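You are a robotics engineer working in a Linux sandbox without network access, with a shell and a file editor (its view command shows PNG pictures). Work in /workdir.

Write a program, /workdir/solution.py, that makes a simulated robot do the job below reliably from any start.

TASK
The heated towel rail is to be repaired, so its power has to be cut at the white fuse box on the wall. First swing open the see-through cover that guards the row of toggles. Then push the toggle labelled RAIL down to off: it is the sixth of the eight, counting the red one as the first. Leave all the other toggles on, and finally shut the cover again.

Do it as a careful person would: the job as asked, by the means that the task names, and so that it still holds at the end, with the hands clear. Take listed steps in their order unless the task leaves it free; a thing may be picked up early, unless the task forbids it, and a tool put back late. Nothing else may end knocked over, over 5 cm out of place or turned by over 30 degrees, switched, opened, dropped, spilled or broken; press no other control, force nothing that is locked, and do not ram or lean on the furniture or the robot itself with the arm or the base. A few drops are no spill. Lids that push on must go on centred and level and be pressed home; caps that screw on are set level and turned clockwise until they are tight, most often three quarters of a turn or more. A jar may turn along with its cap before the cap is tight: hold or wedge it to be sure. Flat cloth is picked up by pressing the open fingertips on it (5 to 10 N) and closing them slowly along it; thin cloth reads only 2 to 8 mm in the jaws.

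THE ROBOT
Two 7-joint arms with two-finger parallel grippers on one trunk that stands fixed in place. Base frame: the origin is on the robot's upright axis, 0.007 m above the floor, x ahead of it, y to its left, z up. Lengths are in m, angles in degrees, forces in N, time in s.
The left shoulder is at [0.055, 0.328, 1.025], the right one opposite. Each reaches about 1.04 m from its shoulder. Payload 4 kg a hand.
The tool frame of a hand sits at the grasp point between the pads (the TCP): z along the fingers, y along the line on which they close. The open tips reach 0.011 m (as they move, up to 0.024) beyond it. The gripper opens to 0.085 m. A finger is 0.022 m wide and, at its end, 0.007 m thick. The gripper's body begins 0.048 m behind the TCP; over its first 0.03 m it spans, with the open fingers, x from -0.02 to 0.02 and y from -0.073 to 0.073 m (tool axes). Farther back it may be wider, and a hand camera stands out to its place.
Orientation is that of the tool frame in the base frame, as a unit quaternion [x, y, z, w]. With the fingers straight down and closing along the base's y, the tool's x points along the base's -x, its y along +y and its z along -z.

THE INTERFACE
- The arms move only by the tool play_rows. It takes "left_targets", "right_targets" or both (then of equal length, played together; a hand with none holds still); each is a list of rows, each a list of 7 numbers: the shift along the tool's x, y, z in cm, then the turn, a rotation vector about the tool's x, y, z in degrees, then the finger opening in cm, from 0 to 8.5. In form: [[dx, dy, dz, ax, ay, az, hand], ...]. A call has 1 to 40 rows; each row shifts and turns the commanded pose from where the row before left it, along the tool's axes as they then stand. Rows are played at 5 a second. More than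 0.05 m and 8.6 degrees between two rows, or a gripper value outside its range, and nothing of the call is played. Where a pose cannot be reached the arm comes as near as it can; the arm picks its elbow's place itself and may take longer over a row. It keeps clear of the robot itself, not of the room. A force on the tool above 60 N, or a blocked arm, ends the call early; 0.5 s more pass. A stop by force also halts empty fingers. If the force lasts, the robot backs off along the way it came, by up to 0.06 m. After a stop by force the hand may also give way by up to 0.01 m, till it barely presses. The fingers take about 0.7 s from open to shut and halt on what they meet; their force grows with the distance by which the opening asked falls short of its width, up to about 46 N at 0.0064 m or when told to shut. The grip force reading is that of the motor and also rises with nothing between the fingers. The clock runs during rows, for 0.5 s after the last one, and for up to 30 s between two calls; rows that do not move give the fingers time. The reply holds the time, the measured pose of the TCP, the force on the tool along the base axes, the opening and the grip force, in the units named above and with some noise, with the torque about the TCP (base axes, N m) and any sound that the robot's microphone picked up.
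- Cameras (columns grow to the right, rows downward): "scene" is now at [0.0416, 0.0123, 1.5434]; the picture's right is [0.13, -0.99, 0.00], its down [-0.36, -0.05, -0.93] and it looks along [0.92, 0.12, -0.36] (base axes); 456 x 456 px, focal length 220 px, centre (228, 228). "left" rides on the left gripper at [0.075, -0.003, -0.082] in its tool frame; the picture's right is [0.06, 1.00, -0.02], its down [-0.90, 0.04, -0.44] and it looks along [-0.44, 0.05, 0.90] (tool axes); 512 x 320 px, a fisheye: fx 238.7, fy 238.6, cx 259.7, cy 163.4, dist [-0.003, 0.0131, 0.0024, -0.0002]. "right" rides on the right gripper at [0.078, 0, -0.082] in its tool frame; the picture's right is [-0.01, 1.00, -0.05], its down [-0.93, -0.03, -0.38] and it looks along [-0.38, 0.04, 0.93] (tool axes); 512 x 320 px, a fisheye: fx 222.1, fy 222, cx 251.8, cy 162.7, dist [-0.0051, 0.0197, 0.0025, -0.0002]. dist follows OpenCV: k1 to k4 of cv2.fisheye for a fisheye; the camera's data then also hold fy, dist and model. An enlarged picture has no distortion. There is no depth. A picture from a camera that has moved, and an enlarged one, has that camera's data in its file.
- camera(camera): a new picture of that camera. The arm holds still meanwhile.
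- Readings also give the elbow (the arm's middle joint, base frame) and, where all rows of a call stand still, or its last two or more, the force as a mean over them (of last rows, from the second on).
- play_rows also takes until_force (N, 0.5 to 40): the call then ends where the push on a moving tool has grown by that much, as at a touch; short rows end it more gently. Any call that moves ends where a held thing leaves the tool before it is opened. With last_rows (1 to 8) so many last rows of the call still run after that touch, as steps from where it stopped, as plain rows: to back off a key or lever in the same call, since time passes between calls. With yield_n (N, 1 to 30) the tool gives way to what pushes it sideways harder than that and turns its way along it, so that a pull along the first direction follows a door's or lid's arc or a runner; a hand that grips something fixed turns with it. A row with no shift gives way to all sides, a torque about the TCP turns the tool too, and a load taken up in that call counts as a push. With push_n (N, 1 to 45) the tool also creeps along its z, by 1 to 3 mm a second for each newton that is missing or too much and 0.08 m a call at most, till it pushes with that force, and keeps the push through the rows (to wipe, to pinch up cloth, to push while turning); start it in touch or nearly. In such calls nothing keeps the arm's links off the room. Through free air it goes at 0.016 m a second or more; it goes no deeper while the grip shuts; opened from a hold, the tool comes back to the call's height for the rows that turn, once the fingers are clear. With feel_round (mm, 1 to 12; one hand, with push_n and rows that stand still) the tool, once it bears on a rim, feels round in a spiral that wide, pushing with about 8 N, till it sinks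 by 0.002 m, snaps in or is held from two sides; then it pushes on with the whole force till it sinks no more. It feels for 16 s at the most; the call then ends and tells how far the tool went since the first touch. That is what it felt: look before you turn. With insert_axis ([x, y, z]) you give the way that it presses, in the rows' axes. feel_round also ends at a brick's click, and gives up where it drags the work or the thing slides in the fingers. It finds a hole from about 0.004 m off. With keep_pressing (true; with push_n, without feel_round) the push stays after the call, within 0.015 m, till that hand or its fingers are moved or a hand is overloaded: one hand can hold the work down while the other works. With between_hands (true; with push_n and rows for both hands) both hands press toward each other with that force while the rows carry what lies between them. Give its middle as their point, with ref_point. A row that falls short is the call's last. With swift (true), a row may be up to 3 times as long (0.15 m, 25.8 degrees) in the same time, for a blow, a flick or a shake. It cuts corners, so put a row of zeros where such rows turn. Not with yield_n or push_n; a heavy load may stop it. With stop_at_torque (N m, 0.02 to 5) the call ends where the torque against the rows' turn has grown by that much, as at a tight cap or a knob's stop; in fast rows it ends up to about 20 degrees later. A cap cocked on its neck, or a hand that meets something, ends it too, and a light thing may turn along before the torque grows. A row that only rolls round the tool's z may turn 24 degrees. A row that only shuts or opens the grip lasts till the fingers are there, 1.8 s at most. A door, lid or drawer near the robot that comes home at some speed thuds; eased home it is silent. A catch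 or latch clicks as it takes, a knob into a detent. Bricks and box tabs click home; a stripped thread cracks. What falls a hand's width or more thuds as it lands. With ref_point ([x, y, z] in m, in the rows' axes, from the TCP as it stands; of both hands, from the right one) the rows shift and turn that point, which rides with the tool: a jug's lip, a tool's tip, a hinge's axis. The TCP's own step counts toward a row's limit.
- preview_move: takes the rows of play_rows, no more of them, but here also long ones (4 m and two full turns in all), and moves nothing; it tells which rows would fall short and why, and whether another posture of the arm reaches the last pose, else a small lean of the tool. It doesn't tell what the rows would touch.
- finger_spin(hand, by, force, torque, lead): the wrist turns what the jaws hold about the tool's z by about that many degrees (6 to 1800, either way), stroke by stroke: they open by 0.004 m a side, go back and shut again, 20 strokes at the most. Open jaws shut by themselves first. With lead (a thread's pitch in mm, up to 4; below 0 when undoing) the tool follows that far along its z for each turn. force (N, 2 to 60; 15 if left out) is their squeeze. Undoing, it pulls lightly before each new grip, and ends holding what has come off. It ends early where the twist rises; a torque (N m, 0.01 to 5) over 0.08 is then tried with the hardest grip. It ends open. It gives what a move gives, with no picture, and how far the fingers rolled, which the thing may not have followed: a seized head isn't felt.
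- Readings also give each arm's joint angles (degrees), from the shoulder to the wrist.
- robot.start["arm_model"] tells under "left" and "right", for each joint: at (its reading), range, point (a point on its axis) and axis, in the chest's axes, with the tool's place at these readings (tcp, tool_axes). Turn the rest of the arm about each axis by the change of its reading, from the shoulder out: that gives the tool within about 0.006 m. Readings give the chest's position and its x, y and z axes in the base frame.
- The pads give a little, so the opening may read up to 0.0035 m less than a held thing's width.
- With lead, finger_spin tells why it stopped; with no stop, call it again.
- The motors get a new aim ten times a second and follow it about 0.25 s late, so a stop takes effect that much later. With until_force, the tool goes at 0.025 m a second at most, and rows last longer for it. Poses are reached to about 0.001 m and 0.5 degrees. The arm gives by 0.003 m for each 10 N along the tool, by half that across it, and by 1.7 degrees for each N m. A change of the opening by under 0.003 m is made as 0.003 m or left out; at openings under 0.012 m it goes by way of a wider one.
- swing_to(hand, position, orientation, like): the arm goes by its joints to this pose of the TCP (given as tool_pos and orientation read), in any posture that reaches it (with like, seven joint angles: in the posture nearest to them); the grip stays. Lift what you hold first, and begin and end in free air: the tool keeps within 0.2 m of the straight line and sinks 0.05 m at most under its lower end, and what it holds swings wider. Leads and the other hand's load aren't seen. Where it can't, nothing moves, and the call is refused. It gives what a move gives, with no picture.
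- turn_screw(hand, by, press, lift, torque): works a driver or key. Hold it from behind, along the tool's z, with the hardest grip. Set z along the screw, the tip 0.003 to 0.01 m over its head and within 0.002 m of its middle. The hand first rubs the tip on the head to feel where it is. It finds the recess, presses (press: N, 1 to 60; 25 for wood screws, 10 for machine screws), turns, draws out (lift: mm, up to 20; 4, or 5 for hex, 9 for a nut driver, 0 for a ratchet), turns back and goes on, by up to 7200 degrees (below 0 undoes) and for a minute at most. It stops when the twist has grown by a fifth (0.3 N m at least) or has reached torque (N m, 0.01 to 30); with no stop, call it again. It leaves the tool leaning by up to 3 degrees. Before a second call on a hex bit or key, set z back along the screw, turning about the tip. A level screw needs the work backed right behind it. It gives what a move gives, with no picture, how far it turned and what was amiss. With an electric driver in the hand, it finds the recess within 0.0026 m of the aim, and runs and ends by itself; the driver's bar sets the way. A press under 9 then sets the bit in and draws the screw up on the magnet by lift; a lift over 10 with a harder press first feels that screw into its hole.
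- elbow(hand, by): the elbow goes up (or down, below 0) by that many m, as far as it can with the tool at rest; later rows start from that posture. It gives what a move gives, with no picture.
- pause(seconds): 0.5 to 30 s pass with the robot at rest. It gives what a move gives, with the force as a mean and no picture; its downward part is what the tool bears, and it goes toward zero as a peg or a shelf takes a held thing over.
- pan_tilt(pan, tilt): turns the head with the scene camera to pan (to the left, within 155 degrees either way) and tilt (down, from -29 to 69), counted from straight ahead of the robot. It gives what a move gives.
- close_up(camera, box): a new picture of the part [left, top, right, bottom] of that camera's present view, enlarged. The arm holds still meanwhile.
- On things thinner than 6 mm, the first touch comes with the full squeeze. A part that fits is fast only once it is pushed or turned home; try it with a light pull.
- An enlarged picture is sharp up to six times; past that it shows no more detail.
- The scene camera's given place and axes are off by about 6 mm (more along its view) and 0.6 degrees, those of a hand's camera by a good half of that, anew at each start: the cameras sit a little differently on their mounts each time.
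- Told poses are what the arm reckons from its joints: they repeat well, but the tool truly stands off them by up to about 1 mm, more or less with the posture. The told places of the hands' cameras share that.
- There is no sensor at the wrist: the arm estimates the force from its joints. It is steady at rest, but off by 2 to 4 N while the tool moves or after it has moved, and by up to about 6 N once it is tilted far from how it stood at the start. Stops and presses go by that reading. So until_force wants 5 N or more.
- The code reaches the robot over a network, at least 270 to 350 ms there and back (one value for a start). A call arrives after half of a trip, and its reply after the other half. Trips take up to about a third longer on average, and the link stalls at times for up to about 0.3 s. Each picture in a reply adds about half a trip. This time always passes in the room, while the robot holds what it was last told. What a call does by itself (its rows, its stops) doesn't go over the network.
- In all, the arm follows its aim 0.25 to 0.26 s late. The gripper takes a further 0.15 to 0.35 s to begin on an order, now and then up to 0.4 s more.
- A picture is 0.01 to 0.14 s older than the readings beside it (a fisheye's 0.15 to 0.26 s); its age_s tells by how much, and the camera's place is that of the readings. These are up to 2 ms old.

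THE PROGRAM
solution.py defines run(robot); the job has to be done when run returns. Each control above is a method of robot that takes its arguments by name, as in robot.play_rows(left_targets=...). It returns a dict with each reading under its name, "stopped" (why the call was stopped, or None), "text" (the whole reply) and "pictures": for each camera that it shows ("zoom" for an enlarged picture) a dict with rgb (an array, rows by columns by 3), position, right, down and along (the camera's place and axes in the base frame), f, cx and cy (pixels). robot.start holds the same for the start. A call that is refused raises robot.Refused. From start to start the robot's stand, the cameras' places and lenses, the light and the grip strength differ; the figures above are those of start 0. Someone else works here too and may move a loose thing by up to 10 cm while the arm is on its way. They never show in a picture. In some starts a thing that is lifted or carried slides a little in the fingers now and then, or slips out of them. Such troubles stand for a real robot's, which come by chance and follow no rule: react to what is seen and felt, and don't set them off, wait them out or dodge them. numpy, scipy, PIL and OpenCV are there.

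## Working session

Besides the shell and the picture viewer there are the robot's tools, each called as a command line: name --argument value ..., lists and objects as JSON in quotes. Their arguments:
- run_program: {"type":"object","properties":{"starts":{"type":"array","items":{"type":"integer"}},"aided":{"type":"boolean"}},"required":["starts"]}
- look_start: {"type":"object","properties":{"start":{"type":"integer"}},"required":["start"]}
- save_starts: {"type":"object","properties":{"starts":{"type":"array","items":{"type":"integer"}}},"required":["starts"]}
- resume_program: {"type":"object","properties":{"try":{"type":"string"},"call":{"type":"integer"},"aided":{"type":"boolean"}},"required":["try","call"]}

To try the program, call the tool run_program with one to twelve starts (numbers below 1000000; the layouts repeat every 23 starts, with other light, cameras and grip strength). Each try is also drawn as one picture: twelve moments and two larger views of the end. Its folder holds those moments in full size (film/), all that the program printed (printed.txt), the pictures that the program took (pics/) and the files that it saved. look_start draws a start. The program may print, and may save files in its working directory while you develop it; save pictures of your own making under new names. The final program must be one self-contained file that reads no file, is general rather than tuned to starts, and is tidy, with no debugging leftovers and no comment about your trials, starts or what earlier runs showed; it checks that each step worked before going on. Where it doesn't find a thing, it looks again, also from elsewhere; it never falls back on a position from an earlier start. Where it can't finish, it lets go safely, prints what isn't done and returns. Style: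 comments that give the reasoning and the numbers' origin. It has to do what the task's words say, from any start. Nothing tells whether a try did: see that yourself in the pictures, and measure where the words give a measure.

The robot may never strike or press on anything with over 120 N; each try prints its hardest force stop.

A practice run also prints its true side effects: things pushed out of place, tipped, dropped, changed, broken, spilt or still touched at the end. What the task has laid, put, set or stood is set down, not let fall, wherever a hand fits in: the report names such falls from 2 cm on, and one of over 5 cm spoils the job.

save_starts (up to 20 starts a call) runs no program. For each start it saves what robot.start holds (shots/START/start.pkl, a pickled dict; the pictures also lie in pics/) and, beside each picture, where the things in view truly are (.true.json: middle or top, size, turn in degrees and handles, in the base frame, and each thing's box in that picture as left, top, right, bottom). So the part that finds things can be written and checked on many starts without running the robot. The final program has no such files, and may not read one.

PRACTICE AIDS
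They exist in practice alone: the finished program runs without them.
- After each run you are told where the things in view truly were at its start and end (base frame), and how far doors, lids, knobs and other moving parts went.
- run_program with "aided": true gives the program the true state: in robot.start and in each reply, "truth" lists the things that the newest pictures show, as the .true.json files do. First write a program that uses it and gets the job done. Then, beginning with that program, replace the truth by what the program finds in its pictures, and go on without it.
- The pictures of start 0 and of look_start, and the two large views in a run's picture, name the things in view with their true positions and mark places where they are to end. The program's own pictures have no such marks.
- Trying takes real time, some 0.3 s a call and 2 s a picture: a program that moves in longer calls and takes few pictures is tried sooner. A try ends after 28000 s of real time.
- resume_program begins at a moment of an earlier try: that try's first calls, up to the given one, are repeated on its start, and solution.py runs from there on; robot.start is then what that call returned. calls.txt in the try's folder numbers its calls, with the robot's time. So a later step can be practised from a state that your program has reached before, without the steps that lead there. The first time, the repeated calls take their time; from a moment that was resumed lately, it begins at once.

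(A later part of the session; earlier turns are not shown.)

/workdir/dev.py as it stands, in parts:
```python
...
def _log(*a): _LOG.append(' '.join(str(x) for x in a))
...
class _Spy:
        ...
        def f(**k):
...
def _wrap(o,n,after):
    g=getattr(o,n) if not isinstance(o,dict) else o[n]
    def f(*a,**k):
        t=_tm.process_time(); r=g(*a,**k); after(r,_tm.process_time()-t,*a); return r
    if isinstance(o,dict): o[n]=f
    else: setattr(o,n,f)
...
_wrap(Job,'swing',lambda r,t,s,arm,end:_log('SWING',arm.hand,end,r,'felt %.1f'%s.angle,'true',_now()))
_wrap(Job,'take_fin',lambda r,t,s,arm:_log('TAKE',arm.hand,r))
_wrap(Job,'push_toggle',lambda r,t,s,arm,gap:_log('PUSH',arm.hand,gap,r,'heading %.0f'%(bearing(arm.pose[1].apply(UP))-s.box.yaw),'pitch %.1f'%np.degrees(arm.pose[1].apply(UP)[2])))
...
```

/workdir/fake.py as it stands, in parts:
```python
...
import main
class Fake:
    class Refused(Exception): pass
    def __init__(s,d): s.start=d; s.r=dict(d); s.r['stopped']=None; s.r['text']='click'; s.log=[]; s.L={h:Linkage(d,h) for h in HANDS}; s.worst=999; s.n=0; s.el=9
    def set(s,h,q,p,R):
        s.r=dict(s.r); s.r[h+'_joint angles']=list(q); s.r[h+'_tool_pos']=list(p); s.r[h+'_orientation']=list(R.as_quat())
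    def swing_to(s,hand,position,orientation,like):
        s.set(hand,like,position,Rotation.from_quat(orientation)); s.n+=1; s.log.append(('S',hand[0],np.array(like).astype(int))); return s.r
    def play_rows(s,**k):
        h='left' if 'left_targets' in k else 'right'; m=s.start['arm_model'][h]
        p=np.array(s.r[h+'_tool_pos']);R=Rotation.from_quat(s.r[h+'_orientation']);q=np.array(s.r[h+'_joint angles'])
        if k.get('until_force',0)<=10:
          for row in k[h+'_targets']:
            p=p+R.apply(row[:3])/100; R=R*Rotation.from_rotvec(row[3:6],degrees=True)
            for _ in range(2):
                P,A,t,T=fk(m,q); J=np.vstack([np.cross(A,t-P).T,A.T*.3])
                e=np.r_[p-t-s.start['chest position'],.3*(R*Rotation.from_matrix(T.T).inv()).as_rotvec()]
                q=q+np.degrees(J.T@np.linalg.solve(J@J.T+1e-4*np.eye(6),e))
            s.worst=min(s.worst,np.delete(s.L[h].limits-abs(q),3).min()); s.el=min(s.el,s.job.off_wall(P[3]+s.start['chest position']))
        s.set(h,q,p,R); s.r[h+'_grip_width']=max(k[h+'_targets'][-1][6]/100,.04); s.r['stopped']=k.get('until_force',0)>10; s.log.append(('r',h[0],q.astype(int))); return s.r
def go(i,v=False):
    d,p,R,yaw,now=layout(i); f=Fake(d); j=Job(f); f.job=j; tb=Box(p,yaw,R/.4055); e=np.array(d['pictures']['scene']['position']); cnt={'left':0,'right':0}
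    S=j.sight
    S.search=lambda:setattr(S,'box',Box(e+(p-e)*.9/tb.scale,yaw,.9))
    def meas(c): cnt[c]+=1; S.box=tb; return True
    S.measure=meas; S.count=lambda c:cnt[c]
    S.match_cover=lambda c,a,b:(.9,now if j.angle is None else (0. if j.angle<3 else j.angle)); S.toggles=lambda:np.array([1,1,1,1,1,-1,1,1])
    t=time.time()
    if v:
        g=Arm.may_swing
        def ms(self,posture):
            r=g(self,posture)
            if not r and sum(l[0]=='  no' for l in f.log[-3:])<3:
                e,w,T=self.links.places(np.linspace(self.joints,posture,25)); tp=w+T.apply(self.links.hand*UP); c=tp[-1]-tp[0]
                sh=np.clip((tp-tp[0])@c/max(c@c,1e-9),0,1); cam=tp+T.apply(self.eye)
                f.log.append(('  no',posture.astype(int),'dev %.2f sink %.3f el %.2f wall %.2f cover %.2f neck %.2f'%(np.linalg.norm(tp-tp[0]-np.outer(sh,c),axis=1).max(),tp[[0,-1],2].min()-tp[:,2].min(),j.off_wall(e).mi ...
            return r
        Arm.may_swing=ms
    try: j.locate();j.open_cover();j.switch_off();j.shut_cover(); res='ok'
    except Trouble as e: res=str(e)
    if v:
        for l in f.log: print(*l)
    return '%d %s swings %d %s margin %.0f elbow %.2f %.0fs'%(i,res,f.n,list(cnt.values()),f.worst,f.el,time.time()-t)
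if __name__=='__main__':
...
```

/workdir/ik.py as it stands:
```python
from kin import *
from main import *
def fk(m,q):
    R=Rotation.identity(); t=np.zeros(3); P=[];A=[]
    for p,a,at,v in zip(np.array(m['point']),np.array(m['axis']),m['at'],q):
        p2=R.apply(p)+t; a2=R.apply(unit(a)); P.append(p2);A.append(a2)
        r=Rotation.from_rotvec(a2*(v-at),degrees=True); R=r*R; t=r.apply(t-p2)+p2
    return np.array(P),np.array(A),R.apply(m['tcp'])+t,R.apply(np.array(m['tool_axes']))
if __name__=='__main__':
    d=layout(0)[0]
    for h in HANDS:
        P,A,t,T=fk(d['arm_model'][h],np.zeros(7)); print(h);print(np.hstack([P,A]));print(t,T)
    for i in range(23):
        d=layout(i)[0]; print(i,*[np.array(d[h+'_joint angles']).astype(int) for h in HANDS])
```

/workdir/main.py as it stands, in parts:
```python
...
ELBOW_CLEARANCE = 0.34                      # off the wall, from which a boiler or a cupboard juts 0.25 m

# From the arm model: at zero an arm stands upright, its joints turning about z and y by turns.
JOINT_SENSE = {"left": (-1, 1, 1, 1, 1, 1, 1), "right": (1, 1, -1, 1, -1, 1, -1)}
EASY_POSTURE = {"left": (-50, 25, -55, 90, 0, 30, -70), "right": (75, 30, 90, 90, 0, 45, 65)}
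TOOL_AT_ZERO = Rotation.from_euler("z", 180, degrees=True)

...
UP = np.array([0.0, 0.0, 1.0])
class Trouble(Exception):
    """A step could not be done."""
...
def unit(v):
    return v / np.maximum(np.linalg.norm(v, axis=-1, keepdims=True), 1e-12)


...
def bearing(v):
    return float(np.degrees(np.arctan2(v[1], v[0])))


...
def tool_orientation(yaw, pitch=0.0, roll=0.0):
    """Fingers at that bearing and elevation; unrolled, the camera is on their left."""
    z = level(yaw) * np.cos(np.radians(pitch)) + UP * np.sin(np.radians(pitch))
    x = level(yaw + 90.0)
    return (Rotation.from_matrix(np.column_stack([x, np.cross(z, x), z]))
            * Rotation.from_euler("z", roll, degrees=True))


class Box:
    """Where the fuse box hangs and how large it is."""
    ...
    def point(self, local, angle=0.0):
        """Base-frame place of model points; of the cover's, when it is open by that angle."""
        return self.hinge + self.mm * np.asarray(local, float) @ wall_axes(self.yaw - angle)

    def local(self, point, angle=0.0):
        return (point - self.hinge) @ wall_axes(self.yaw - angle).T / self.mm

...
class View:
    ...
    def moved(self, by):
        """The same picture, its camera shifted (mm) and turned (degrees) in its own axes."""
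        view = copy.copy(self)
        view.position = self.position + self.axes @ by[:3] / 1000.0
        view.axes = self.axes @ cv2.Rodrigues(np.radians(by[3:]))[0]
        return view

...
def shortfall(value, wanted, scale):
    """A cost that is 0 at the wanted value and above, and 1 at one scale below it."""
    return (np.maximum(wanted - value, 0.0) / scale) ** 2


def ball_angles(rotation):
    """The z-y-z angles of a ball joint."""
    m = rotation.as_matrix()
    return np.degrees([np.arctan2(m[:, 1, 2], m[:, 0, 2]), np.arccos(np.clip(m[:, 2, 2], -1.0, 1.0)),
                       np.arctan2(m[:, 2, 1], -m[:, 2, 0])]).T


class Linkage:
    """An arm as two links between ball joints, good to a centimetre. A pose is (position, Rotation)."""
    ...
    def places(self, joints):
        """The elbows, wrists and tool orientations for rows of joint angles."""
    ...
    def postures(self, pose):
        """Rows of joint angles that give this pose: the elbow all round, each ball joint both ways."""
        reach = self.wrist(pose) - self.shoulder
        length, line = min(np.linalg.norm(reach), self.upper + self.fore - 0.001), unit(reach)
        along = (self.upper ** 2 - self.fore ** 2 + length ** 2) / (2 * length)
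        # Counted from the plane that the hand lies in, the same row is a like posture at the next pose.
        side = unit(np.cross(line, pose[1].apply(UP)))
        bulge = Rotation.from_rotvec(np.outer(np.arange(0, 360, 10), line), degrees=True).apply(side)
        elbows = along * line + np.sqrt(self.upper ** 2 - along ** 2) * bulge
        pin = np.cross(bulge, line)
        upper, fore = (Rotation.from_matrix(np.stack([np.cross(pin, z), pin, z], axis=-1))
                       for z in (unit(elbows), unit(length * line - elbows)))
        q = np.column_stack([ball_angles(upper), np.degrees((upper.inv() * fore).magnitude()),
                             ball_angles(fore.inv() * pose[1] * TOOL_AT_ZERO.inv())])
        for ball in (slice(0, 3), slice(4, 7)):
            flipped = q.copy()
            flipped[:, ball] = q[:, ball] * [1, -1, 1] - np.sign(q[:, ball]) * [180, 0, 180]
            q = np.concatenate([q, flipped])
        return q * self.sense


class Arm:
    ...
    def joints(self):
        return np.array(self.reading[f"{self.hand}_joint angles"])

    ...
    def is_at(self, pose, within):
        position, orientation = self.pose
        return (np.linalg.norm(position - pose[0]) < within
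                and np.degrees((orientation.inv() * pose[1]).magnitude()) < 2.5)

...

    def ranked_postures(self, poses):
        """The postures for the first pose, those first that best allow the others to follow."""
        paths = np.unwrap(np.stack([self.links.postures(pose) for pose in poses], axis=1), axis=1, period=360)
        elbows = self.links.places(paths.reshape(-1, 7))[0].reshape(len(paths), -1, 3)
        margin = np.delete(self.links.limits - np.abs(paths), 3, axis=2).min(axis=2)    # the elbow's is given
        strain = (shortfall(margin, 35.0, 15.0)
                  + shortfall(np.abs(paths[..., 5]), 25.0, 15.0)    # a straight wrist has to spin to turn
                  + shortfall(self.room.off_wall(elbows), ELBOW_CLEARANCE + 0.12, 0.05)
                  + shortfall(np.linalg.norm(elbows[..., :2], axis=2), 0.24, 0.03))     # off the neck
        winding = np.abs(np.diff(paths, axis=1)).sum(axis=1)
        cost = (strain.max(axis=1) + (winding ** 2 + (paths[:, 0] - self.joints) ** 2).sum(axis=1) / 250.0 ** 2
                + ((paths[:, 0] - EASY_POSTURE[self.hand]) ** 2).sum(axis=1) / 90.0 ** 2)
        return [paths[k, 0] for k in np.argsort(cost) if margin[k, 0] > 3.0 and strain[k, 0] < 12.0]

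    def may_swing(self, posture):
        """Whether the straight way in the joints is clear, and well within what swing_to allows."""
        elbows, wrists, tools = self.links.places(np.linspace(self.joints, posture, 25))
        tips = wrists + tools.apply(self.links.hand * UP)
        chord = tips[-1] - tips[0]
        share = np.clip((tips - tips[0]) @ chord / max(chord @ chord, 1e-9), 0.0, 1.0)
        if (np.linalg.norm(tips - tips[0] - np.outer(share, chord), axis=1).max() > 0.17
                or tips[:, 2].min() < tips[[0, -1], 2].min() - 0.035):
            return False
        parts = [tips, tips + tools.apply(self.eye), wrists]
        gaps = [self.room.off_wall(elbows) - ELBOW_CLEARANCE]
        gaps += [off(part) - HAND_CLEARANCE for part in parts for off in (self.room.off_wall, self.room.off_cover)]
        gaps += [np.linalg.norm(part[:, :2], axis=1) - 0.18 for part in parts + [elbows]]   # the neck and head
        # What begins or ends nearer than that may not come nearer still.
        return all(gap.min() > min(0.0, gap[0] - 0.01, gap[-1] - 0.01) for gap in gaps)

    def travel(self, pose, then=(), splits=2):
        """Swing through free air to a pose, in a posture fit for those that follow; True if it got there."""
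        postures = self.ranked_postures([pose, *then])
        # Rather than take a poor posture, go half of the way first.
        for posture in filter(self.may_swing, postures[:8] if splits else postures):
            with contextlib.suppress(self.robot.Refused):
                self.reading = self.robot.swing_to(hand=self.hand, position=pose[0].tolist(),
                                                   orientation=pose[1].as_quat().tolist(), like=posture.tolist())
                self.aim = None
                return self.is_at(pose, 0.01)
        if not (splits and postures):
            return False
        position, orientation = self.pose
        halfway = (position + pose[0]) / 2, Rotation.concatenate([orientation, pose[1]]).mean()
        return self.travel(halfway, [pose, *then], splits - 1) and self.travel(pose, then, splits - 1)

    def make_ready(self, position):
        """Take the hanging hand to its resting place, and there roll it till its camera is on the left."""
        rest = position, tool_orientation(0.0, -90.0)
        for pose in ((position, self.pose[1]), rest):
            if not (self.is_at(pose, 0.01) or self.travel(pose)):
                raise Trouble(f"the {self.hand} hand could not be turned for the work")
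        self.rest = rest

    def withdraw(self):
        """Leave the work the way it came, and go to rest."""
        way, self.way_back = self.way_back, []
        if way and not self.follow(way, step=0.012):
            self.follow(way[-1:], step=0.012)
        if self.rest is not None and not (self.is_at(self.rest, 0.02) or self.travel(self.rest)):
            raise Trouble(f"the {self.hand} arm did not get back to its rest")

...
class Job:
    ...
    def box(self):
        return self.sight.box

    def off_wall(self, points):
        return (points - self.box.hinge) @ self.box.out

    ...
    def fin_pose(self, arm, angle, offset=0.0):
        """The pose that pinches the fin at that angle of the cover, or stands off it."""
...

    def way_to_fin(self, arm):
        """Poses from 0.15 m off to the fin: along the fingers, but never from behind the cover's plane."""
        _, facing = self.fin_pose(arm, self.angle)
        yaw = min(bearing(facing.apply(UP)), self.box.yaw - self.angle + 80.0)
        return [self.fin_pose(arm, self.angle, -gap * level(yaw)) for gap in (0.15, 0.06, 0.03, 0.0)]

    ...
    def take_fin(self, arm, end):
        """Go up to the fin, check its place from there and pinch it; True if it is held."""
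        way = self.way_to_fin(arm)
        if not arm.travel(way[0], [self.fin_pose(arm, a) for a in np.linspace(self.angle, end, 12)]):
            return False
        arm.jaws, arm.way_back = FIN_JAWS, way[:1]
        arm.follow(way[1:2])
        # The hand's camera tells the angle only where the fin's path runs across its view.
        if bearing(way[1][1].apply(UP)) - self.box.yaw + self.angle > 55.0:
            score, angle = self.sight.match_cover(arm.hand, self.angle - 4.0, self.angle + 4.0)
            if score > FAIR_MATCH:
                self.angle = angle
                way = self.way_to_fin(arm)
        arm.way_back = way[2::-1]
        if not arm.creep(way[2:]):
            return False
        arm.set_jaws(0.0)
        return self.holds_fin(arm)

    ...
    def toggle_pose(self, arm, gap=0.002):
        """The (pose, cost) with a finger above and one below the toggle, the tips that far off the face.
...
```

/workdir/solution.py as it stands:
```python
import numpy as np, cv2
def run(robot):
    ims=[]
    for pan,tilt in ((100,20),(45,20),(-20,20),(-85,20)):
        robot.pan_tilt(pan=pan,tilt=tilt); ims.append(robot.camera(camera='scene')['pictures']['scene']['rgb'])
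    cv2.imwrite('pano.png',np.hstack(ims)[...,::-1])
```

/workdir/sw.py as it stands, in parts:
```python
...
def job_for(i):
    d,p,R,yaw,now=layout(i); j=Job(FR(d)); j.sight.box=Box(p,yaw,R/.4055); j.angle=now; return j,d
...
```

```bash
cd /workdir && python3 - <<'E'
s=open('main.py').read()
def rep(a,b):
    global s
    assert s.count(a)==1,(s.count(a),a)
    s=s.replace(a,b)
def between(a,b,new):
    global s
    i=s.index(a); j=s.index(b,i) if b else len(s)
    s=s[:i]+new+s[j:]
between('    def ranked_postures','    def may_swing','''    def strain(self, postures):
        """A cost for each posture, for joints near their ends and for an elbow near the wall or the neck."""
        elbows = self.links.places(postures)[0]
        margin = np.delete(self.links.limits - np.abs(postures), 3, axis=1).min(axis=1)     # the bend is given
        return (shortfall(margin, 40.0, 20.0) + shortfall(margin, 5.0, 0.5)
                + shortfall(self.room.off_wall(elbows), ELBOW_CLEARANCE + 0.12, 0.05)
                + shortfall(np.linalg.norm(elbows[:, :2], axis=1), NECK_CLEARANCE + 0.05, 0.025))

    def route(self, way, work):
        """The cheapest chain of postures along the way that also allows the work and the return to rest."""
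        home = between(([way[-1]] + work)[-1], self.rest) if self.rest else []
        chains, costs = self.joints[None, None], np.zeros(1)
        # Rows pick their own postures by the least joint travel, so the work must need no more than that.
        for poses, stride in ((way, 40.0), (work, 15.0), (home, 40.0)):
            for pose in poses:
                postures = self.links.postures(pose)
                totals = costs + (((postures[:, None] - chains[:, -1]) / stride) ** 2).sum(axis=2)
                chains = np.concatenate([chains[totals.argmin(axis=1)], postures[:, None]], axis=1)
                costs = totals.min(axis=1) + self.strain(postures)
        return chains[costs.argmin(), 1:len(way) + 1]

''')
between('    def travel(self','    def make_ready','''    def travel(self, pose, work=()):
        """Go through free air, in as few swings as are clear; True if it got there."""
        way = between(self.pose, pose)
        stations = list(zip(way, self.route(way, list(work))))
        while stations:
            reached = next((k for k in reversed(range(len(stations))) if self.swing_to(*stations[k])), None)
            if reached is None or self.reading["stopped"]:
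                break
            stations = stations[reached + 1:]
        return self.is_at(pose, 0.01)

    def swing_to(self, pose, posture):
        """False if that swing isn't clear or is refused; then nothing has moved."""
        if not self.may_swing(posture):
            return False
        try:
            self.reading = self.robot.swing_to(hand=self.hand, position=pose[0].tolist(),
                                               orientation=pose[1].as_quat().tolist(), like=posture.tolist())
        except self.robot.Refused:
            return False
        self.aim = None
        return True

''')
rep('''- 0.18 for part in parts + [elbows]]   # the neck and head''','''- NECK_CLEARANCE for part in parts + [elbows]]''')
rep('''
# From the arm model''','''NECK_CLEARANCE = 0.18                       # off the robot's upright axis

# From the arm model''')
rep('''def ball_angles''','''def between(start, end):
    """Poses along the straight way, 0.06 m and 15 degrees apart at most, the last being the end."""
    shift, turn = end[0] - start[0], (end[1] * start[1].inv()).as_rotvec(degrees=True)
    count = int(max(np.linalg.norm(shift) / 0.06, np.linalg.norm(turn) / 15.0)) + 1
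    return [(start[0] + share * shift, Rotation.from_rotvec(share * turn, degrees=True) * start[1])
            for share in np.arange(1, count + 1) / count]


def ball_angles''')
between('    def make_ready','    def withdraw','''    def make_ready(self, position):
        """Take the hanging hand to its resting place, and there roll it till its camera is on the left."""
        rest = position, tool_orientation(0.0, -90.0)
        if not self.is_at((position, self.pose[1]), 0.01):
            self.travel((position, self.pose[1]))
        # The roll may have to go the long way round, so it is one swing in which the last joint is free.
        postures = self.links.postures(rest)
        costs = self.strain(postures) + (((postures - self.joints)[:, :6] / 60.0) ** 2).sum(axis=1)
        if not any(self.swing_to(rest, postures[k]) for k in np.argsort(costs)[:8]):
            raise Trouble(f"the {self.hand} hand could not be turned for the work")
        self.rest = rest

''')
rep('''        # Counted from the plane that the hand lies in, the same row is a like posture at the next pose.
        side = unit(np.cross(line, pose[1].apply(UP)))
''','''        side = unit(np.cross(line, UP))
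''')
between('EASY_POSTURE =','TOOL_AT_ZERO = R','')
rep('''        if not arm.travel(way[0], [self.fin_pose(arm, a) for a in np.linspace(self.angle, end, 12)]):
''','''        arc = [self.fin_pose(arm, a) for a in np.linspace(self.angle, end, int(abs(end - self.angle) / 8.0) + 2)]
        if not arm.travel(way[0], way[1:2] + arc + self.way_to_fin(arm, end)[1::-1]):
''')
rep('''    def way_to_fin(self, arm):
        """Poses from 0.15 m off to the fin: along the fingers, but never from behind the cover's plane."""
        _, facing = self.fin_pose(arm, self.angle)
        yaw = min(bearing(facing.apply(UP)), self.box.yaw - self.angle + 80.0)
        return [self.fin_pose(arm, self.angle, -gap''','''    def way_to_fin(self, arm, angle):
        """Poses from 0.15 m off to the fin: along the fingers, but never from behind the cover's plane."""
        _, facing = self.fin_pose(arm, angle)
        yaw = min(bearing(facing.apply(UP)), self.box.yaw - angle + 80.0)
        return [self.fin_pose(arm, angle, -gap''')
s=s.replace('self.way_to_fin(arm)','self.way_to_fin(arm, self.angle)')
open('main.py','w').write(s)
s=open('fake.py').read()
between("            for _ in range(2):","        s.set(h,q,p,R)","""            Q=fine(s.L[h],(p,R)); mg=(s.L[h].limits-abs(Q)).min(1); c=((Q-q)**2).sum(1)+1e6*(mg<0)+np.maximum(15-mg,0)**2
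            q2=Q[c.argmin()]; s.jump=max(s.jump,abs(q2-q).max()); q=q2
            s.worst=min(s.worst,np.delete(s.L[h].limits-abs(q),3).min()); s.el=min(s.el,s.job.off_wall(s.L[h].places(q[None])[0][0]))
""")
s=s.replace("s.n=0;","s.n=0; s.jump=0;").replace("elbow %.2f %.0fs'","elbow %.2f jump %.0f'").replace("f.el,time.time()-t","f.el,f.jump")
s=s.replace("class Fake:","import inspect,textwrap\nexec(textwrap.dedent(inspect.getsource(Linkage.postures)).replace('360, 10','360, 1').replace('def postures','def fine'))\nclass Fake:")
open('fake.py','w').write(s)
E
OMP_NUM_THREADS=1 python3 fake.py
```

```text
0 ok swings 17 [4, 0] margin 27 elbow 0.55 jump 8
1 ok swings 16 [4, 0] margin 16 elbow 0.55 jump 9
2 ok swings 34 [4, 4] margin 13 elbow 0.36 jump 13
3 ok swings 16 [4, 0] margin 29 elbow 0.55 jump 10
4 ok swings 32 [4, 4] margin 15 elbow 0.35 jump 14
5 ok swings 17 [4, 0] margin 26 elbow 0.54 jump 11
6 ok swings 16 [4, 0] margin 26 elbow 0.53 jump 8
7 ok swings 40 [4, 4] margin 26 elbow 0.39 jump 10
8 ok swings 31 [4, 4] margin 12 elbow 0.35 jump 14
9 ok swings 34 [4, 4] margin 21 elbow 0.42 jump 8
10 ok swings 17 [4, 0] margin 17 elbow 0.55 jump 11
11 ok swings 32 [3, 4] margin 17 elbow 0.44 jump 9
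12 ok swings 16 [4, 0] margin 12 elbow 0.52 jump 15
13 ok swings 17 [4, 0] margin 27 elbow 0.56 jump 11
14 ok swings 32 [4, 4] margin 16 elbow 0.37 jump 13
15 ok swings 17 [4, 0] margin 23 elbow 0.54 jump 8
16 ok swings 17 [4, 0] margin 33 elbow 0.55 jump 13
17 ok swings 15 [4, 0] margin 24 elbow 0.56 jump 15
18 ok swings 19 [4, 0] margin 29 elbow 0.55 jump 11
19 ok swings 29 [4, 4] margin 27 elbow 0.38 jump 15
20 ok swings 14 [4, 0] margin 12 elbow 0.52 jump 22
21 ok swings 29 [4, 4] margin 18 elbow 0.41 jump 16
22 ok swings 15 [4, 0] margin 13 elbow 0.52 jump 14
```

```bash
cd /workdir && python3 - <<'E'
s=open('fake.py').read()
s=s.replace("    def swing_to(s,hand,position,orientation,like):\n","""    def body(s,h,q):
        L=s.L[h]; e,w,T=L.places(np.array(q)[None]); t=w[0]+T[0].apply(L.hand*UP); a=s.job.arms[h=='right']
        return np.vstack([np.linspace(L.shoulder,e[0],12),np.linspace(e[0],w[0],9),np.linspace(w[0],t,9),t+T[0].apply(a.eye)])
    def chk(s,h,q):
        P=s.body(h,q); l=s.tb.local(P); o='left' if h=='right' else 'right'
        for k,lo,hi in ((0,(940,-70,-240),(1350,225,600)),(1,(500,-70,-210),(780,35,90))):
            s.gap[k]=min(s.gap[k],np.linalg.norm(l-np.clip(l,lo,hi),axis=1).min()*s.tb.scale)
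        s.gap[2]=min(s.gap[2],1000*np.linalg.norm(P[:,None]-s.body(o,s.r[o+'_joint angles']),axis=2).min())
    def swing_to(s,hand,position,orientation,like):
        for q in np.linspace(s.r[hand+'_joint angles'],like,15): s.chk(hand,q)
""")
s=s.replace("q=q2\n","q=q2; s.chk(h,q)\n").replace("    S=j.sight\n","    S=j.sight; f.tb=tb; f.gap=np.full(3,999)\n").replace("jump %.0f'","jump %.0f boiler,safe,arms %s'").replace("f.el,f.jump","f.el,f.jump,f.gap")
open('fake.py','w').write(s)
d=open('dev.py').read()
d=d.replace("_wrap(Job,'take_fin',lambda r,t,s,arm:","_wrap(Arm,'travel',lambda r,t,s,*a:r or _log('TRAVEL FAILED',s.hand))\n_wrap(Job,'take_fin',lambda r,t,s,arm,end:")
open('dev.py','w').write(d)
E
OMP_NUM_THREADS=1 python3 fake.py | cut -d' ' -f1,2,13-; cat main.py dev.py > solution.py
```

```text
0 ok boiler,safe,arms [426  89 388]
1 ok boiler,safe,arms [396  81 343]
2 ok boiler,safe,arms [193  83 243]
3 ok boiler,safe,arms [404  79 276]
4 ok boiler,safe,arms [116  74 142]
5 ok boiler,safe,arms [412  86 332]
6 ok boiler,safe,arms [411  82 363]
7 ok boiler,safe,arms [143  87 234]
8 ok boiler,safe,arms [106  90 228]
9 ok boiler,safe,arms [200  89 209]
10 ok boiler,safe,arms [421  82 357]
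11 ok boiler,safe,arms [110  90 153]
12 ok boiler,safe,arms [466  93 365]
13 ok boiler,safe,arms [418  87 298]
14 ok boiler,safe,arms [151  84 216]
15 ok boiler,safe,arms [420  88 358]
16 ok boiler,safe,arms [365  91 600]
17 ok boiler,safe,arms [377  90 600]
18 ok boiler,safe,arms [415  88 153]
19 ok boiler,safe,arms [111  85 245]
20 ok boiler,safe,arms [456  95 382]
21 ok boiler,safe,arms [123  92 247]
22 ok boiler,safe,arms [455  96 363]
```

run_program --starts '[4,21,17]' --aided true

```text
start 4: the program ran to its end; ended at 262 s after 115 calls; force stops 0; side effects: none; picture: runs/012_start4/film.png
truly, at the start (base frame, m): fuse box cover middle [0.832, -0.032, 1.499], turned to 15.0 degrees (shut 0.0, open 110.0); key safe door middle [0.514, -0.36, 1.394], turned to 0.0 degrees (shut 0.0, open 110.0); wind-up torch switch middle [0.561, -0.266, 0.853], slid to 0.0 (shut 0.0, open 0.015); torch crank middle [0.621, -0.34, 0.864], turned to 0.0 degrees (shut 0.0, open 360.0); shoe dryer timer middle [0.491, -0.182, 0.813], turned to 0.0 degrees (shut 0.0, open 180.0); wind-up torch middle [0.591, -0.303, 0.825], turned -140.0 degrees; key safe middle wheel middle [0.513, -0.356, 1.529], turned to 0.0 degrees (shut 0.0, open 324.0); key safe left wheel middle [0.569, -0.309, 1.529], turned to 0.0 degrees (shut 0.0, open 324.0)
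truly, at the end (base frame, m): fuse box cover middle [0.864, -0.082, 1.499], turned to -0.0 degrees (shut 0.0, open 110.0); towel rail breaker middle [0.818, -0.137, 1.473], slid to -0.0 (shut 0.0, open 0.015); key safe door middle [0.514, -0.36, 1.394], turned to 0.0 degrees (shut 0.0, open 110.0); shoe dryer timer middle [0.491, -0.182, 0.813], turned to 0.0 degrees (shut 0.0, open 180.0); wind-up torch switch middle [0.561, -0.266, 0.853], slid to 0.0 (shut 0.0, open 0.015); wind-up torch middle [0.591, -0.303, 0.825], turned -140.0 degrees; torch crank middle [0.621, -0.34, 0.864], turned to 0.0 degrees (shut 0.0, open 360.0)
truly, parts that move: fuse box cover turns from 0 (shut) to 110 (open) degrees: 15 at the start, -0 to 90.9 on the way, -0 at the end; key safe door turns from 0 (shut) to 110 (open) degrees: 0 at the start, 0 to 0 on the way, 0 at the end; wind-up torch switch slides from 0 (shut) to 15 (open) mm: 0 at the start, 0 to 0 on the way, 0 at the end; torch crank turns from 0 (shut) to 360 (open) degrees: 0 at the start, 0 to 0 on the way, 0 at the end; shoe dryer timer turns from 0 (shut) to 180 (open) degrees: 0 at the start, 0 to 0 on the way, 0 at the end; key safe middle wheel turns from 0 (shut) to 324 (open) degrees: 0 at the start, 0 to 0 on the way, 0 at the end; key safe left wheel turns from 0 (shut) to 324 (open) degrees: 0 at the start, 0 to 0 on the way, 0 at the end; store sockets breaker slides from 0 (shut) to 15 (open) mm: 14.7 at the start, 14.7 to 14.7 on the way, 14.7 at the end
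Done: RAIL is off and the cover is shut.

start 21: the program ran to its end; ended at 207 s after 97 calls; force stops 0; side effects: none; picture: runs/012_start21/film.png
truly, at the start (base frame, m): fuse box cover middle [0.92, -0.113, 1.497], turned to 10.0 degrees (shut 0.0, open 110.0); key safe door middle [0.596, -0.422, 1.392], turned to 0.0 degrees (shut 0.0, open 110.0); shoe dryer timer middle [0.573, -0.246, 0.816], turned to 0.0 degrees (shut 0.0, open 180.0); wind-up torch switch middle [0.642, -0.329, 0.856], slid to 0.0 (shut 0.0, open 0.015); wind-up torch middle [0.673, -0.366, 0.828], turned -140.0 degrees; torch crank middle [0.703, -0.402, 0.867], turned to -0.0 degrees (shut 0.0, open 360.0); key safe right wheel middle [0.539, -0.464, 1.526], turned to 0.0 degrees (shut 0.0, open 324.0)
truly, at the end (base frame, m): fuse box cover middle [0.966, 0.17, 1.497], turned to 89.0 degrees (shut 0.0, open 110.0); towel rail breaker middle [0.897, -0.2, 1.486], slid to 0.0145 (shut 0.0, open 0.015); key safe door middle [0.596, -0.422, 1.392], turned to 0.0 degrees (shut 0.0, open 110.0); shoe dryer timer middle [0.573, -0.246, 0.816], turned to 0.0 degrees (shut 0.0, open 180.0); wind-up torch switch middle [0.642, -0.329, 0.856], slid to 0.0 (shut 0.0, open 0.015); wind-up torch middle [0.673, -0.366, 0.828], turned -140.0 degrees; torch crank middle [0.703, -0.402, 0.867], turned to -0.0 degrees (shut 0.0, open 360.0)
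truly, parts that move: fuse box cover turns from 0 (shut) to 110 (open) degrees: 10 at the start, 10 to 89.1 on the way, 89 at the end; key safe door turns from 0 (shut) to 110 (open) degrees: 0 at the start, 0 to 0 on the way, 0 at the end; shoe dryer timer turns from 0 (shut) to 180 (open) degrees: 0 at the start, 0 to 0 on the way, 0 at the end; wind-up torch switch slides from 0 (shut) to 15 (open) mm: 0 at the start, 0 to 0 on the way, 0 at the end; torch crank turns from 0 (shut) to 360 (open) degrees: -0 at the start, -0 to -0 on the way, -0 at the end; key safe right wheel turns from 0 (shut) to 324 (open) degrees: 0 at the start, 0 to 0 on the way, 0 at the end; towel rail breaker slides from 0 (shut) to 15 (open) mm: 14.5 at the start, 14.5 to 14.5 on the way, 14.5 at the end; laundry breaker slides from 0 (shut) to 15 (open) mm: 14.5 at the start, 14.5 to 14.5 on the way, 14.5 at the end
Stopped: the RAIL toggle did not go down. Not done: switch RAIL off, shut the cover.

start 17: the program ran to its end; ended at 211 s after 82 calls; force stops 0; side effects: none; picture: runs/012_start17/film.png
truly, at the start (base frame, m): fuse box cover middle [0.661, 0.671, 1.52], turned to 0.0 degrees (shut 0.0, open 110.0); shoe dryer timer middle [0.507, 0.31, 0.821], turned to 0.0 degrees (shut 0.0, open 180.0); wind-up torch switch middle [0.617, 0.313, 0.862], slid to 0.0 (shut 0.0, open 0.015); wind-up torch middle [0.666, 0.314, 0.834], turned -89.0 degrees; key safe door middle [0.663, 0.216, 1.412], turned to 0.0 degrees (shut 0.0, open 110.0); torch crank middle [0.714, 0.315, 0.874], turned to -0.0 degrees (shut 0.0, open 360.0)
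truly, at the end (base frame, m): fuse box cover middle [0.423, 0.898, 1.52], turned to 90.9 degrees (shut 0.0, open 110.0); towel rail breaker middle [0.676, 0.599, 1.493], slid to -0.0 (shut 0.0, open 0.015); shoe dryer timer middle [0.507, 0.31, 0.821], turned to 0.0 degrees (shut 0.0, open 180.0); wind-up torch switch middle [0.617, 0.313, 0.862], slid to 0.0 (shut 0.0, open 0.015); wind-up torch middle [0.666, 0.314, 0.834], turned -89.0 degrees; key safe door middle [0.663, 0.216, 1.412], turned to 0.0 degrees (shut 0.0, open 110.0); torch crank middle [0.714, 0.315, 0.874], turned to -0.0 degrees (shut 0.0, open 360.0)
truly, parts that move: fuse box cover turns from 0 (shut) to 110 (open) degrees: 0 at the start, 0 to 91.7 on the way, 90.9 at the end; shoe dryer timer turns from 0 (shut) to 180 (open) degrees: 0 at the start, 0 to 0 on the way, 0 at the end; wind-up torch switch slides from 0 (shut) to 15 (open) mm: 0 at the start, 0 to 0 on the way, 0 at the end; key safe door turns from 0 (shut) to 110 (open) degrees: 0 at the start, 0 to 0 on the way, 0 at the end; torch crank turns from 0 (shut) to 360 (open) degrees: -0 at the start, -0 to -0 on the way, -0 at the end; towel rail breaker slides from 0 (shut) to 15 (open) mm: 14.9 at the start, -0 to 14.9 on the way, -0 at the end; boiler breaker slides from 0 (shut) to 15 (open) mm: 14.9 at the start, 14.9 to 14.9 on the way, 14.9 at the end; store sockets breaker slides from 0 (shut) to 15 (open) mm: 14.9 at the start, 14.9 to 14.9 on the way, 14.9 at the end
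Stopped: the cover stays open by 92 degrees. Not done: shut the cover.
```

```bash
cd /workdir && cat > lg.sh <<'E'
#!/bin/bash
sed 's/MEASURE \(.*\) mount.*err/M \1/; s/hardest press of base, trunk or arm so far/HP/; s/hand out of reach, approached as far as the arm can/OOR/; s/, / /g; s/\.0\([] ]\)/\1/g' runs/$1/log.txt | cut -c1-${2:-210}
E
chmod +x lg.sh; ./lg.sh 012_start21 | head -64;  echo; ./lg.sh 012_start17 | sed -n '/TOGGLE/,$p' | head -16
```

```text
M scene True 0.2s n 94 scale 0.900 fin [58.6 79 11] hinge [114 74.2 11]
COVER scene 0.5s 10 true 10 score 0.68 next 0.45
  S l t 17.5 [277 720 -421] q [92 -15 76 92 14 90 -106] dq 5 el [471 1010 -83] 10.0
  S l t 24.1 [212 228 -52] q [60 14 51 80 66 -19 -168] dq 95 el [566 813 -84] 10.0
M left True 0.2s n 72 scale 1.032 fin [1.9 -0.2 0.8] hinge [5.4 -2.5 0.8]
REFUSED swing_to [60 32 34 77 -41 -42 -20] it found no way there; nothing moved
REFUSED swing_to [63 26 39 80 -37 -31 -35] it found no way there; nothing moved
  S l t 33 [298 243 -47] q [64 20 44 81 -22 -19 -59] dq 1 el [610 748 -79] 10.0
REFUSED swing_to [60 32 34 77 -41 -42 -20] it found no way there; nothing moved
  S l t 35.7 [302 225 -53] q [61 25 38 79 -36 -30 -34] dq 0 el [611 716 -93] 10.0
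  S l t 37.5 [306 208 -60] q [58 31 32 77 -40 -42 -19] dq 1 el [606 682 -112] 10.0
M left True 0.1s n 62 scale 1.038 fin [-1 -0.2 1.2] hinge [0.5 -2.5 1.2]
  S l t 43.7 [176 207 -91] q [4 40 -14 66 32 -47 -80] dq 1 el [389 714 -148] 10.0
  S l t 46.1 [131 207 -102] q [-3 52 -24 49 56 -49 -103] dq 2 el [321 711 -206] 10.0
M left True 0.2s n 72 scale 1.036 fin [-1.3 0.4 0.7] hinge [0.7 -1.6 0.7]
  S l t 53.8 [302 207 -114] q [2 38 -68 75 -47 -53 -45] dq 18 el [393 735 -133] 10.0
M left True 0.2s n 72 scale 1.038 fin [-0.7 -0.3 0.4] hinge [0.7 -1 0.4]
  S l t 61.3 [339 654 -330] q [-65 29 -109 87 -149 -92 48] dq 5 el [412 990 -99] 10.0
  S l t 62.7 [343 704 -355] q [-67 30 -106 90 -150 -98 52] dq 4 el [408 998 -103] 10.0
  S r t 64.9 [720 239 -354] q [86 20 107 91 -19 94 -159] dq 6 el [875 499 -77] 10.0
  S r t 78.7 [719 239 -355] q [96 8 101 91 -8 89 95] dq 7 el [937 450 -55] 10.0
  S r t 84.2 [475 222 -236] q [107 4 71 101 64 40 10] dq 3 el [962 432 -51] 10.0
REFUSED swing_to [48 41 15 78 133 69 -52] it found no way there; nothing moved
REFUSED swing_to [54 30 19 91 124 60 -48] it found no way there; nothing moved
  S r t 88.4 [377 214 -188] q [63 19 27 97 110 48 -36] dq 1 el [855 453 -74] 10.0
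REFUSED swing_to [48 41 15 78 133 69 -52] it found no way there; nothing moved
  S r t 90.6 [328 210 -163] q [53 29 17 90 123 59 -47] dq 1 el [788 443 -103] 10.0
  S r t 92.3 [279 207 -139] q [47 40 14 77 132 68 -51] dq 0 el [720 433 -149] 10.0
M right True 0.2s n 72 scale 1.039 fin [-0.6 -0.4 0.3] hinge [0.5 -1.1 0.3]
  S r t 96.5 [375 207 -26] q [62 12 32 86 118 34 -59] dq 2 el [901 429 -59] 10.0
  S r t 99.1 [407 207 11] q [33 4 0 82 102 27 -44] dq 0 el [955 393 -51] 10.0
  S r t 102.1 [439 207 50] q [29 0 1 76 61 19 -13] dq 2 el [990 397 -49] 10.0
M right True 0.3s n 92 scale 1.038 fin [-0.6 -0.3 0.5] hinge [0.7 -0.8 0.5]
  S r t 106.8 [396 207 18] q [35 7 0 79 101 32 -48] dq 1 el [936 392 -53] 10.0
  S r t 109 [352 207 -13] q [55 17 22 77 112 42 -62] dq 2 el [862 431 -69] 10.0
REFUSED swing_to [45 62 11 32 119 72 -47] it found no way there; nothing moved
REFUSED swing_to [49 44 13 57 118 67 -59] it found no way there; nothing moved
  S r t 111.6 [309 206 -45] q [51 30 16 70 116 55 -63] dq 0 el [783 437 -105] 10.0
REFUSED swing_to [45 62 11 32 119 72 -47] it found no way there; nothing moved
  S r t 113.8 [267 207 -76] q [48 44 14 56 117 65 -58] dq 1 el [702 441 -166] 10.0
REFUSED swing_to [45 62 11 32 119 72 -47] it found no way there; nothing moved
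TRAVEL FAILED right
  S r t 122.8 [405 207 -39] q [72 5 46 73 39 31 86] dq 6 el [943 421 -52] 10.0
M right True 0.3s n 72 scale 1.038 fin [-0.5 -0.5 0.4] hinge [0.7 -0.8 0.4]
REFUSED swing_to [48 57 12 44 111 71 3] it found no way there; nothing moved
REFUSED swing_to [51 39 15 67 110 60 2] it found no way there; nothing moved
REFUSED swing_to [55 25 20 77 104 46 11] it found no way there; nothing moved
  S r t 128.9 [359 208 -70] q [60 13 29 78 83 32 37] dq 1 el [889 433 -62] 10.0
REFUSED swing_to [48 57 12 44 111 71 3] it found no way there; nothing moved
REFUSED swing_to [51 39 15 67 110 60 2] it found no way there; nothing moved
  S r t 132.2 [315 207 -100] q [54 25 19 76 104 45 12] dq 0 el [815 440 -89] 10.0
REFUSED swing_to [48 57 12 44 111 71 3] it found no way there; nothing moved
  S r t 134.5 [269 207 -130] q [51 39 15 65 109 59 2] dq 1 el [729 448 -143] 10.0
REFUSED swing_to [48 57 12 44 111 71 3] it found no way there; nothing moved
TRAVEL FAILED right
  S r t 139.5 [411 207 -15] q [117 3 96 83 43 10 43] dq 11 el [966 428 -51] 10.0
M right True 0.3s n 72 scale 1.038 fin [-0.5 -0.4 0.4] hinge [0.8 -0.7 0.4]
  S r t 144.1 [450 212 -57] q [148 6 132 84 6 21 77] dq 10 el [987 456 -53] 10.0
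  S r t 148.6 [718 240 -354] q [96 9 102 91 -8 89 96] dq 7 el [935 454 -56] 10.0
SPANS 4.1s {'left': [10 89] 'right': [0 52]}
  S l t 153 [435 237 0] q [2 22 -68 66 -89 -36 25] dq 51 el [464 800 -77] 10.0
   l 5  t 155.7 [412.7 153.3 1.4] F [3 2 0] w 0.0685 q [17 35 -65 46 -87 -37 38] el [446 706 -120] 10 0.0145
   l 14 10 t 159.3 [396.6 97.4 -1.2] F [3 2 0] w 0.0685 q [26 45 -70 24 -95 -37 63] el [455 636 -166] 10 0.0145
   l 1 10 t 161.2 [396.8 96.9 0.2] F [1 3 -1] w 0.0685 q [25 45 -70 25 -94 -36 62] el [452 638 -166] 10 0.0145

TOGGLE 0.73 0.62 1.06 1.05 1.06 -1.12 1.04 1.00
  S l t 120.1 [41 514 -56] q [14 -18 111 62 -50 74 -20] dq 96 el [478 684 -88] 90.9
TRAVEL FAILED left
TAKE left False
   l 1  t 122.3 [41 515.4 -56.1] F [-0 -2 -1] w 0.0681 q [14 -18 111 62 -50 74 -20] el [479 684 -88] 90.9 -0.0
  S l t 126.3 [217 438 -168] q [-19 -25 44 82 -10 75 -42] dq 1 el [570 732 -107] 90.9
  S l t 129.7 [525 301 -366] q [0 -4 1 95 0 89 -88] dq 1 el [518 596 -70] 90.9
COVER scene 0.2s 91.5 true 90.9 score 0.68 next 0.62
  S l t 137.2 [38 515 -56] q [14 -18 112 62 -50 73 -20] dq 97 el [477 682 -89] 90.9
TRAVEL FAILED left
TAKE left False
   l 1  t 138.2 [38.8 515.1 -56.7] F [1 -3 1] w 0.0681 q [14 -18 112 62 -50 73 -20] el [477 682 -89] 90.9 -0.0
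  S l t 142.3 [215 437 -169] q [-19 -25 45 82 -9 75 -41] dq 1 el [568 730 -106] 90.9
  S l t 145.8 [524 301 -367] q [0 -4 0 95 0 88 -88] dq 0 el [518 596 -70] 90.9
COVER scene 0.2s 92.1 true 90.9 score 0.67 next 0.59
  S l t 153.2 [34 514 -56] q [14 -18 111 62 -49 72 -21] dq 98 el [478 682 -88] 90.9
```

```bash
cd /workdir && ./lg.sh 012_start21 250 | sed -n '/SWING/,$p' | head -16; ./lg.sh 012_start4 | grep -c REFUSED; ./lg.sh 012_start17 | grep -E 'REFUSED|  S' | head -14;  grep -n -m3 -A3 ' 11[1-3]\.' runs/012_start21/calls.txt | cut -c1-300
```

```text
SWING left 89 True felt 88.7 true 89.1
   l 1  t 176.7 [-6.3 424 -1.3] F [2 2 1] w 0.0685 q [-26 54 -121 19 -121 -53 123] el [256 835 -218] 89 0.0145
   l 14  t 180.4 [-25.7 560.9 0.1] F [1 0 0] w 0.0685 q [-51 55 -121 45 -118 -46 103] el [261 977 -218] 89 0.0145
  S l t 183.7 [269 675 -283] q [-75 28 -109 80 -147 -90 66] dq 6 el [434 1015 -96] 89.0
  S l t 185.6 [342 703 -354] q [-66 30 -106 89 -150 -98 52] dq 5 el [406 995 -103] 89.0
COVER scene 0.2s 90.4 true 89 score 0.61 next 0.47
  S r t 189.8 [539 172 -165] q [112 14 112 77 -5 57 81] dq 5 el [939 500 -63] 89.0
TRAVEL FAILED right
PUSH right 0.002 False heading 45 pitch -36.5
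  S r t 192.6 [719 240 -354] q [96 9 102 91 -9 90 96] dq 7 el [934 454 -56] 89.0
TOGGLE 0.66 0.63 1.09 1.08 1.06 1.08 1.08 1.09
  S r t 196.8 [540 171 -164] q [112 14 112 77 -5 57 81] dq 5 el [940 499 -63] 89.0
TRAVEL FAILED right
PUSH right 0.0005 False heading 45 pitch -36.5
  S r t 199.6 [719 240 -354] q [95 9 102 91 -9 90 96] dq 7 el [934 453 -56] 89.0
TOGGLE 0.66 0.63 1.09 1.07 1.06 1.08 1.07 1.08
9
  S l t 5.6 [475 240 -446] q [93 -24 62 96 22 94 149] dq 1 el [284 532 -135] 0.0
  S l t 19.3 [474 240 -446] q [70 -12 58 96 10 90 -102] dq 5 el [382 577 -104] 0.0
  S l t 23.8 [276 222 34] q [-6 -30 8 80 17 45 -99] dq 1 el [489 791 -158] 0.0
  S l t 28.5 [401 186 49] q [-45 -13 -46 71 61 59 -103] dq 3 el [582 639 -81] 0.0
  S l t 35.2 [228 187 22] q [55 -40 47 75 40 38 -62] dq 3 el [307 702 -160] 0.0
  S l t 42.6 [339 187 17] q [-57 -15 -32 71 22 47 -157] dq 1 el [614 635 -86] 0.0
  S l t 48.3 [525 301 -366] q [-2 -4 -1 95 0 88 -88] dq 1 el [519 597 -70] 0.0
  S l t 53.4 [455 157 0] q [-8 -20 -9 91 48 29 -138] dq 2 el [536 708 -95] 0.0
  S l t 83.7 [85 496 -84] q [23 -50 44 68 35 70 -70] dq 2 el [390 840 -209] 90.9
  S l t 86.8 [524 301 -367] q [0 -3 1 95 0 88 -88] dq 1 el [518 596 -70] 90.9
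  S l t 93 [315 151 -10] q [-48 -12 0 89 -72 38 -21] dq 1 el [585 631 -79] 90.9
  S l t 112.8 [525 301 -367] q [-5 -3 -3 95 0 88 -88] dq 3 el [520 597 -70] 90.9
  S l t 120.1 [41 514 -56] q [14 -18 111 62 -50 74 -20] dq 96 el [478 684 -88] 90.9
  S l t 126.3 [217 438 -168] q [-19 -25 44 82 -10 75 -42] dq 1 el [570 732 -107] 90.9
40:40 111.6 s swing_to
41:41 113.8 s swing_to
42-42 122.8 s swing_to
43-43 123.2 s camera
44-44 123.8 s close_up
```

```bash
cd /workdir && cat main.py > solution.py && cat >> solution.py <<'E'
def run(robot):
    c=[x for x in robot.camera(camera='scene')['truth'] if x['name']=='fuse box cover'][0]
    h=np.array(c['handles'][0]);p=np.array(c['pivot'])
    b=Box([p[0],p[1],h[2]],(bearing(h-p)+c['now']+92.25+180)%360-180,np.linalg.norm((h-p)[:2])/.4055)
    r=robot.start; P0=r['right_tool_pos'];Q=r['right_orientation'];q0=r['right_joint angles']
    def t(loc,like=True):
        try:
            r=robot.swing_to(hand='right',position=b.point(loc).tolist(),orientation=Q,**({'like':q0} if like else {}))
            print(loc,like,'ok',np.round(r['right_joint angles']),r['clock'],r['stopped'])
            robot.swing_to(hand='right',position=P0,orientation=Q,like=q0)
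        except robot.Refused as e: print(loc,like,e)
    for loc in ((224,207,-107),(240,207,-107),(224,260,-107),(224,207,-180),(224,207,-60),(330,90,-200),(400,20,-250),(450,-30,-300),(470,-110,-350)): t(loc)
E
python3 - <<'E'
from sw import *
j,d=job_for(21); j.angle=89; a=j.arms[1]
a.reading=dict(d); a.reading['right_joint angles']=[112,14,112,77,-5,57,81]
a.rest=(j.box.point((720,240,-354)),tool_orientation(0,-90))
e,w,T=a.links.places(a.joints[None]); a.reading['right_tool_pos']=w[0]+T[0].apply(a.links.hand*UP); a.reading['right_orientation']=T[0].as_quat()
p,f=j.toggle_pose(a)[0]; way=between(a.pose,(p-.16*f.apply(UP),f))
for w,q in zip(way,a.route(way,[(p,f)])): print(j.box.local(w[0]),q.astype(int),a.may_swing(q))
print(j.box.local(a.pose[0]))
E
```

```text
[ 512.894  146.809 -118.709] [ 66  50 140  76 -82  85 119] False
[473.87  136.922 -83.762] [ 62  55 144  75 -94  80 116] False
[434.846 127.035 -48.815] [ 61  58 141  73 -98  68 113] False
[395.822 117.147 -13.867] [ 63  57 132  70 -95  49 112] False
[ 551.918  156.697 -153.656]
```

resume_program --try "012_start21" --call 41 --aided true

```text
start 21: the program ran to its end; ended at 153 s after 19 calls; force stops 0; side effects: none; picture: runs/013_start21/film.png
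truly, at the start (base frame, m): fuse box cover middle [0.92, -0.113, 1.497], turned to 10.0 degrees (shut 0.0, open 110.0); key safe door middle [0.596, -0.422, 1.392], turned to 0.0 degrees (shut 0.0, open 110.0); shoe dryer timer middle [0.573, -0.246, 0.816], turned to 0.0 degrees (shut 0.0, open 180.0); wind-up torch switch middle [0.642, -0.329, 0.856], slid to 0.0 (shut 0.0, open 0.015); wind-up torch middle [0.673, -0.366, 0.828], turned -140.0 degrees; torch crank middle [0.703, -0.402, 0.867], turned to -0.0 degrees (shut 0.0, open 360.0); key safe right wheel middle [0.539, -0.464, 1.526], turned to 0.0 degrees (shut 0.0, open 324.0)
truly, at the end (base frame, m): fuse box cover middle [0.92, -0.113, 1.497], turned to 10.0 degrees (shut 0.0, open 110.0); towel rail breaker middle [0.897, -0.2, 1.486], slid to 0.0145 (shut 0.0, open 0.015); laundry breaker middle [0.936, -0.168, 1.486], slid to 0.0145 (shut 0.0, open 0.015); store sockets breaker middle [0.859, -0.232, 1.486], slid to 0.0145 (shut 0.0, open 0.015); bench sockets breaker middle [0.974, -0.136, 1.486], slid to 0.0145 (shut 0.0, open 0.015); boiler breaker middle [0.82, -0.264, 1.486], slid to 0.0145 (shut 0.0, open 0.015); lights breaker middle [1.012, -0.104, 1.486], slid to 0.0145 (shut 0.0, open 0.015); rcd switch middle [1.051, -0.073, 1.486], slid to 0.0145 (shut 0.0, open 0.015); rcd test button middle [1.056, -0.079, 1.549], slid to -0.0 (shut 0.0, open 0.003); main switch middle [1.089, -0.041, 1.486], slid to 0.0145 (shut 0.0, open 0.015); key safe left wheel middle [0.651, -0.371, 1.526], turned to 0.0 degrees (shut 0.0, open 324.0); key safe door middle [0.596, -0.422, 1.392], turned to 0.0 degrees (shut 0.0, open 110.0)
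truly, parts that move: fuse box cover turns from 0 (shut) to 110 (open) degrees: 10 at the start, 10 to 10 on the way, 10 at the end; key safe door turns from 0 (shut) to 110 (open) degrees: 0 at the start, 0 to 0 on the way, 0 at the end; shoe dryer timer turns from 0 (shut) to 180 (open) degrees: 0 at the start, 0 to 0 on the way, 0 at the end; wind-up torch switch slides from 0 (shut) to 15 (open) mm: 0 at the start, 0 to 0 on the way, 0 at the end; torch crank turns from 0 (shut) to 360 (open) degrees: -0 at the start, -0 to -0 on the way, -0 at the end; key safe right wheel turns from 0 (shut) to 324 (open) degrees: 0 at the start, 0 to 0 on the way, 0 at the end; key safe left wheel turns from 0 (shut) to 324 (open) degrees: 0 at the start, 0 to 0 on the way, 0 at the end; key safe middle wheel turns from 0 (shut) to 324 (open) degrees: 0 at the start, 0 to 0 on the way, 0 at the end
(224, 207, -107) True ok [ 47.  53.  14.  45. 115.  64. -56.] 112.0 None
(240, 207, -107) True ok [ 47.  50.  12.  51. 118.  67. -58.] 115.0 None
(224, 260, -107) True ok [ 52.  54.  14.  43. 113.  68. -52.] 118.0 None
(224, 207, -180) True ok [ 46.  56.  10.  52. 120.  72. -65.] 121.3 None
(224, 207, -60) True ok [ 46.  52.  13.  37. 112.  61. -47.] 124.8 None
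(330, 90, -200) True ok [ 32.  44.   4.  83. 136.  78. -85.] 129.2 None
(400, 20, -250) True ok [  22.   43.    4.   96.  145.   84. -100.] 134.8 None
(450, -30, -300) True ok [  13.   47.    2.  103.  152.   92. -108.] 141.6 None
(470, -110, -350) True ok [  -0.   55.   -6.   97.  166.   94. -110.] 148.8 None
```

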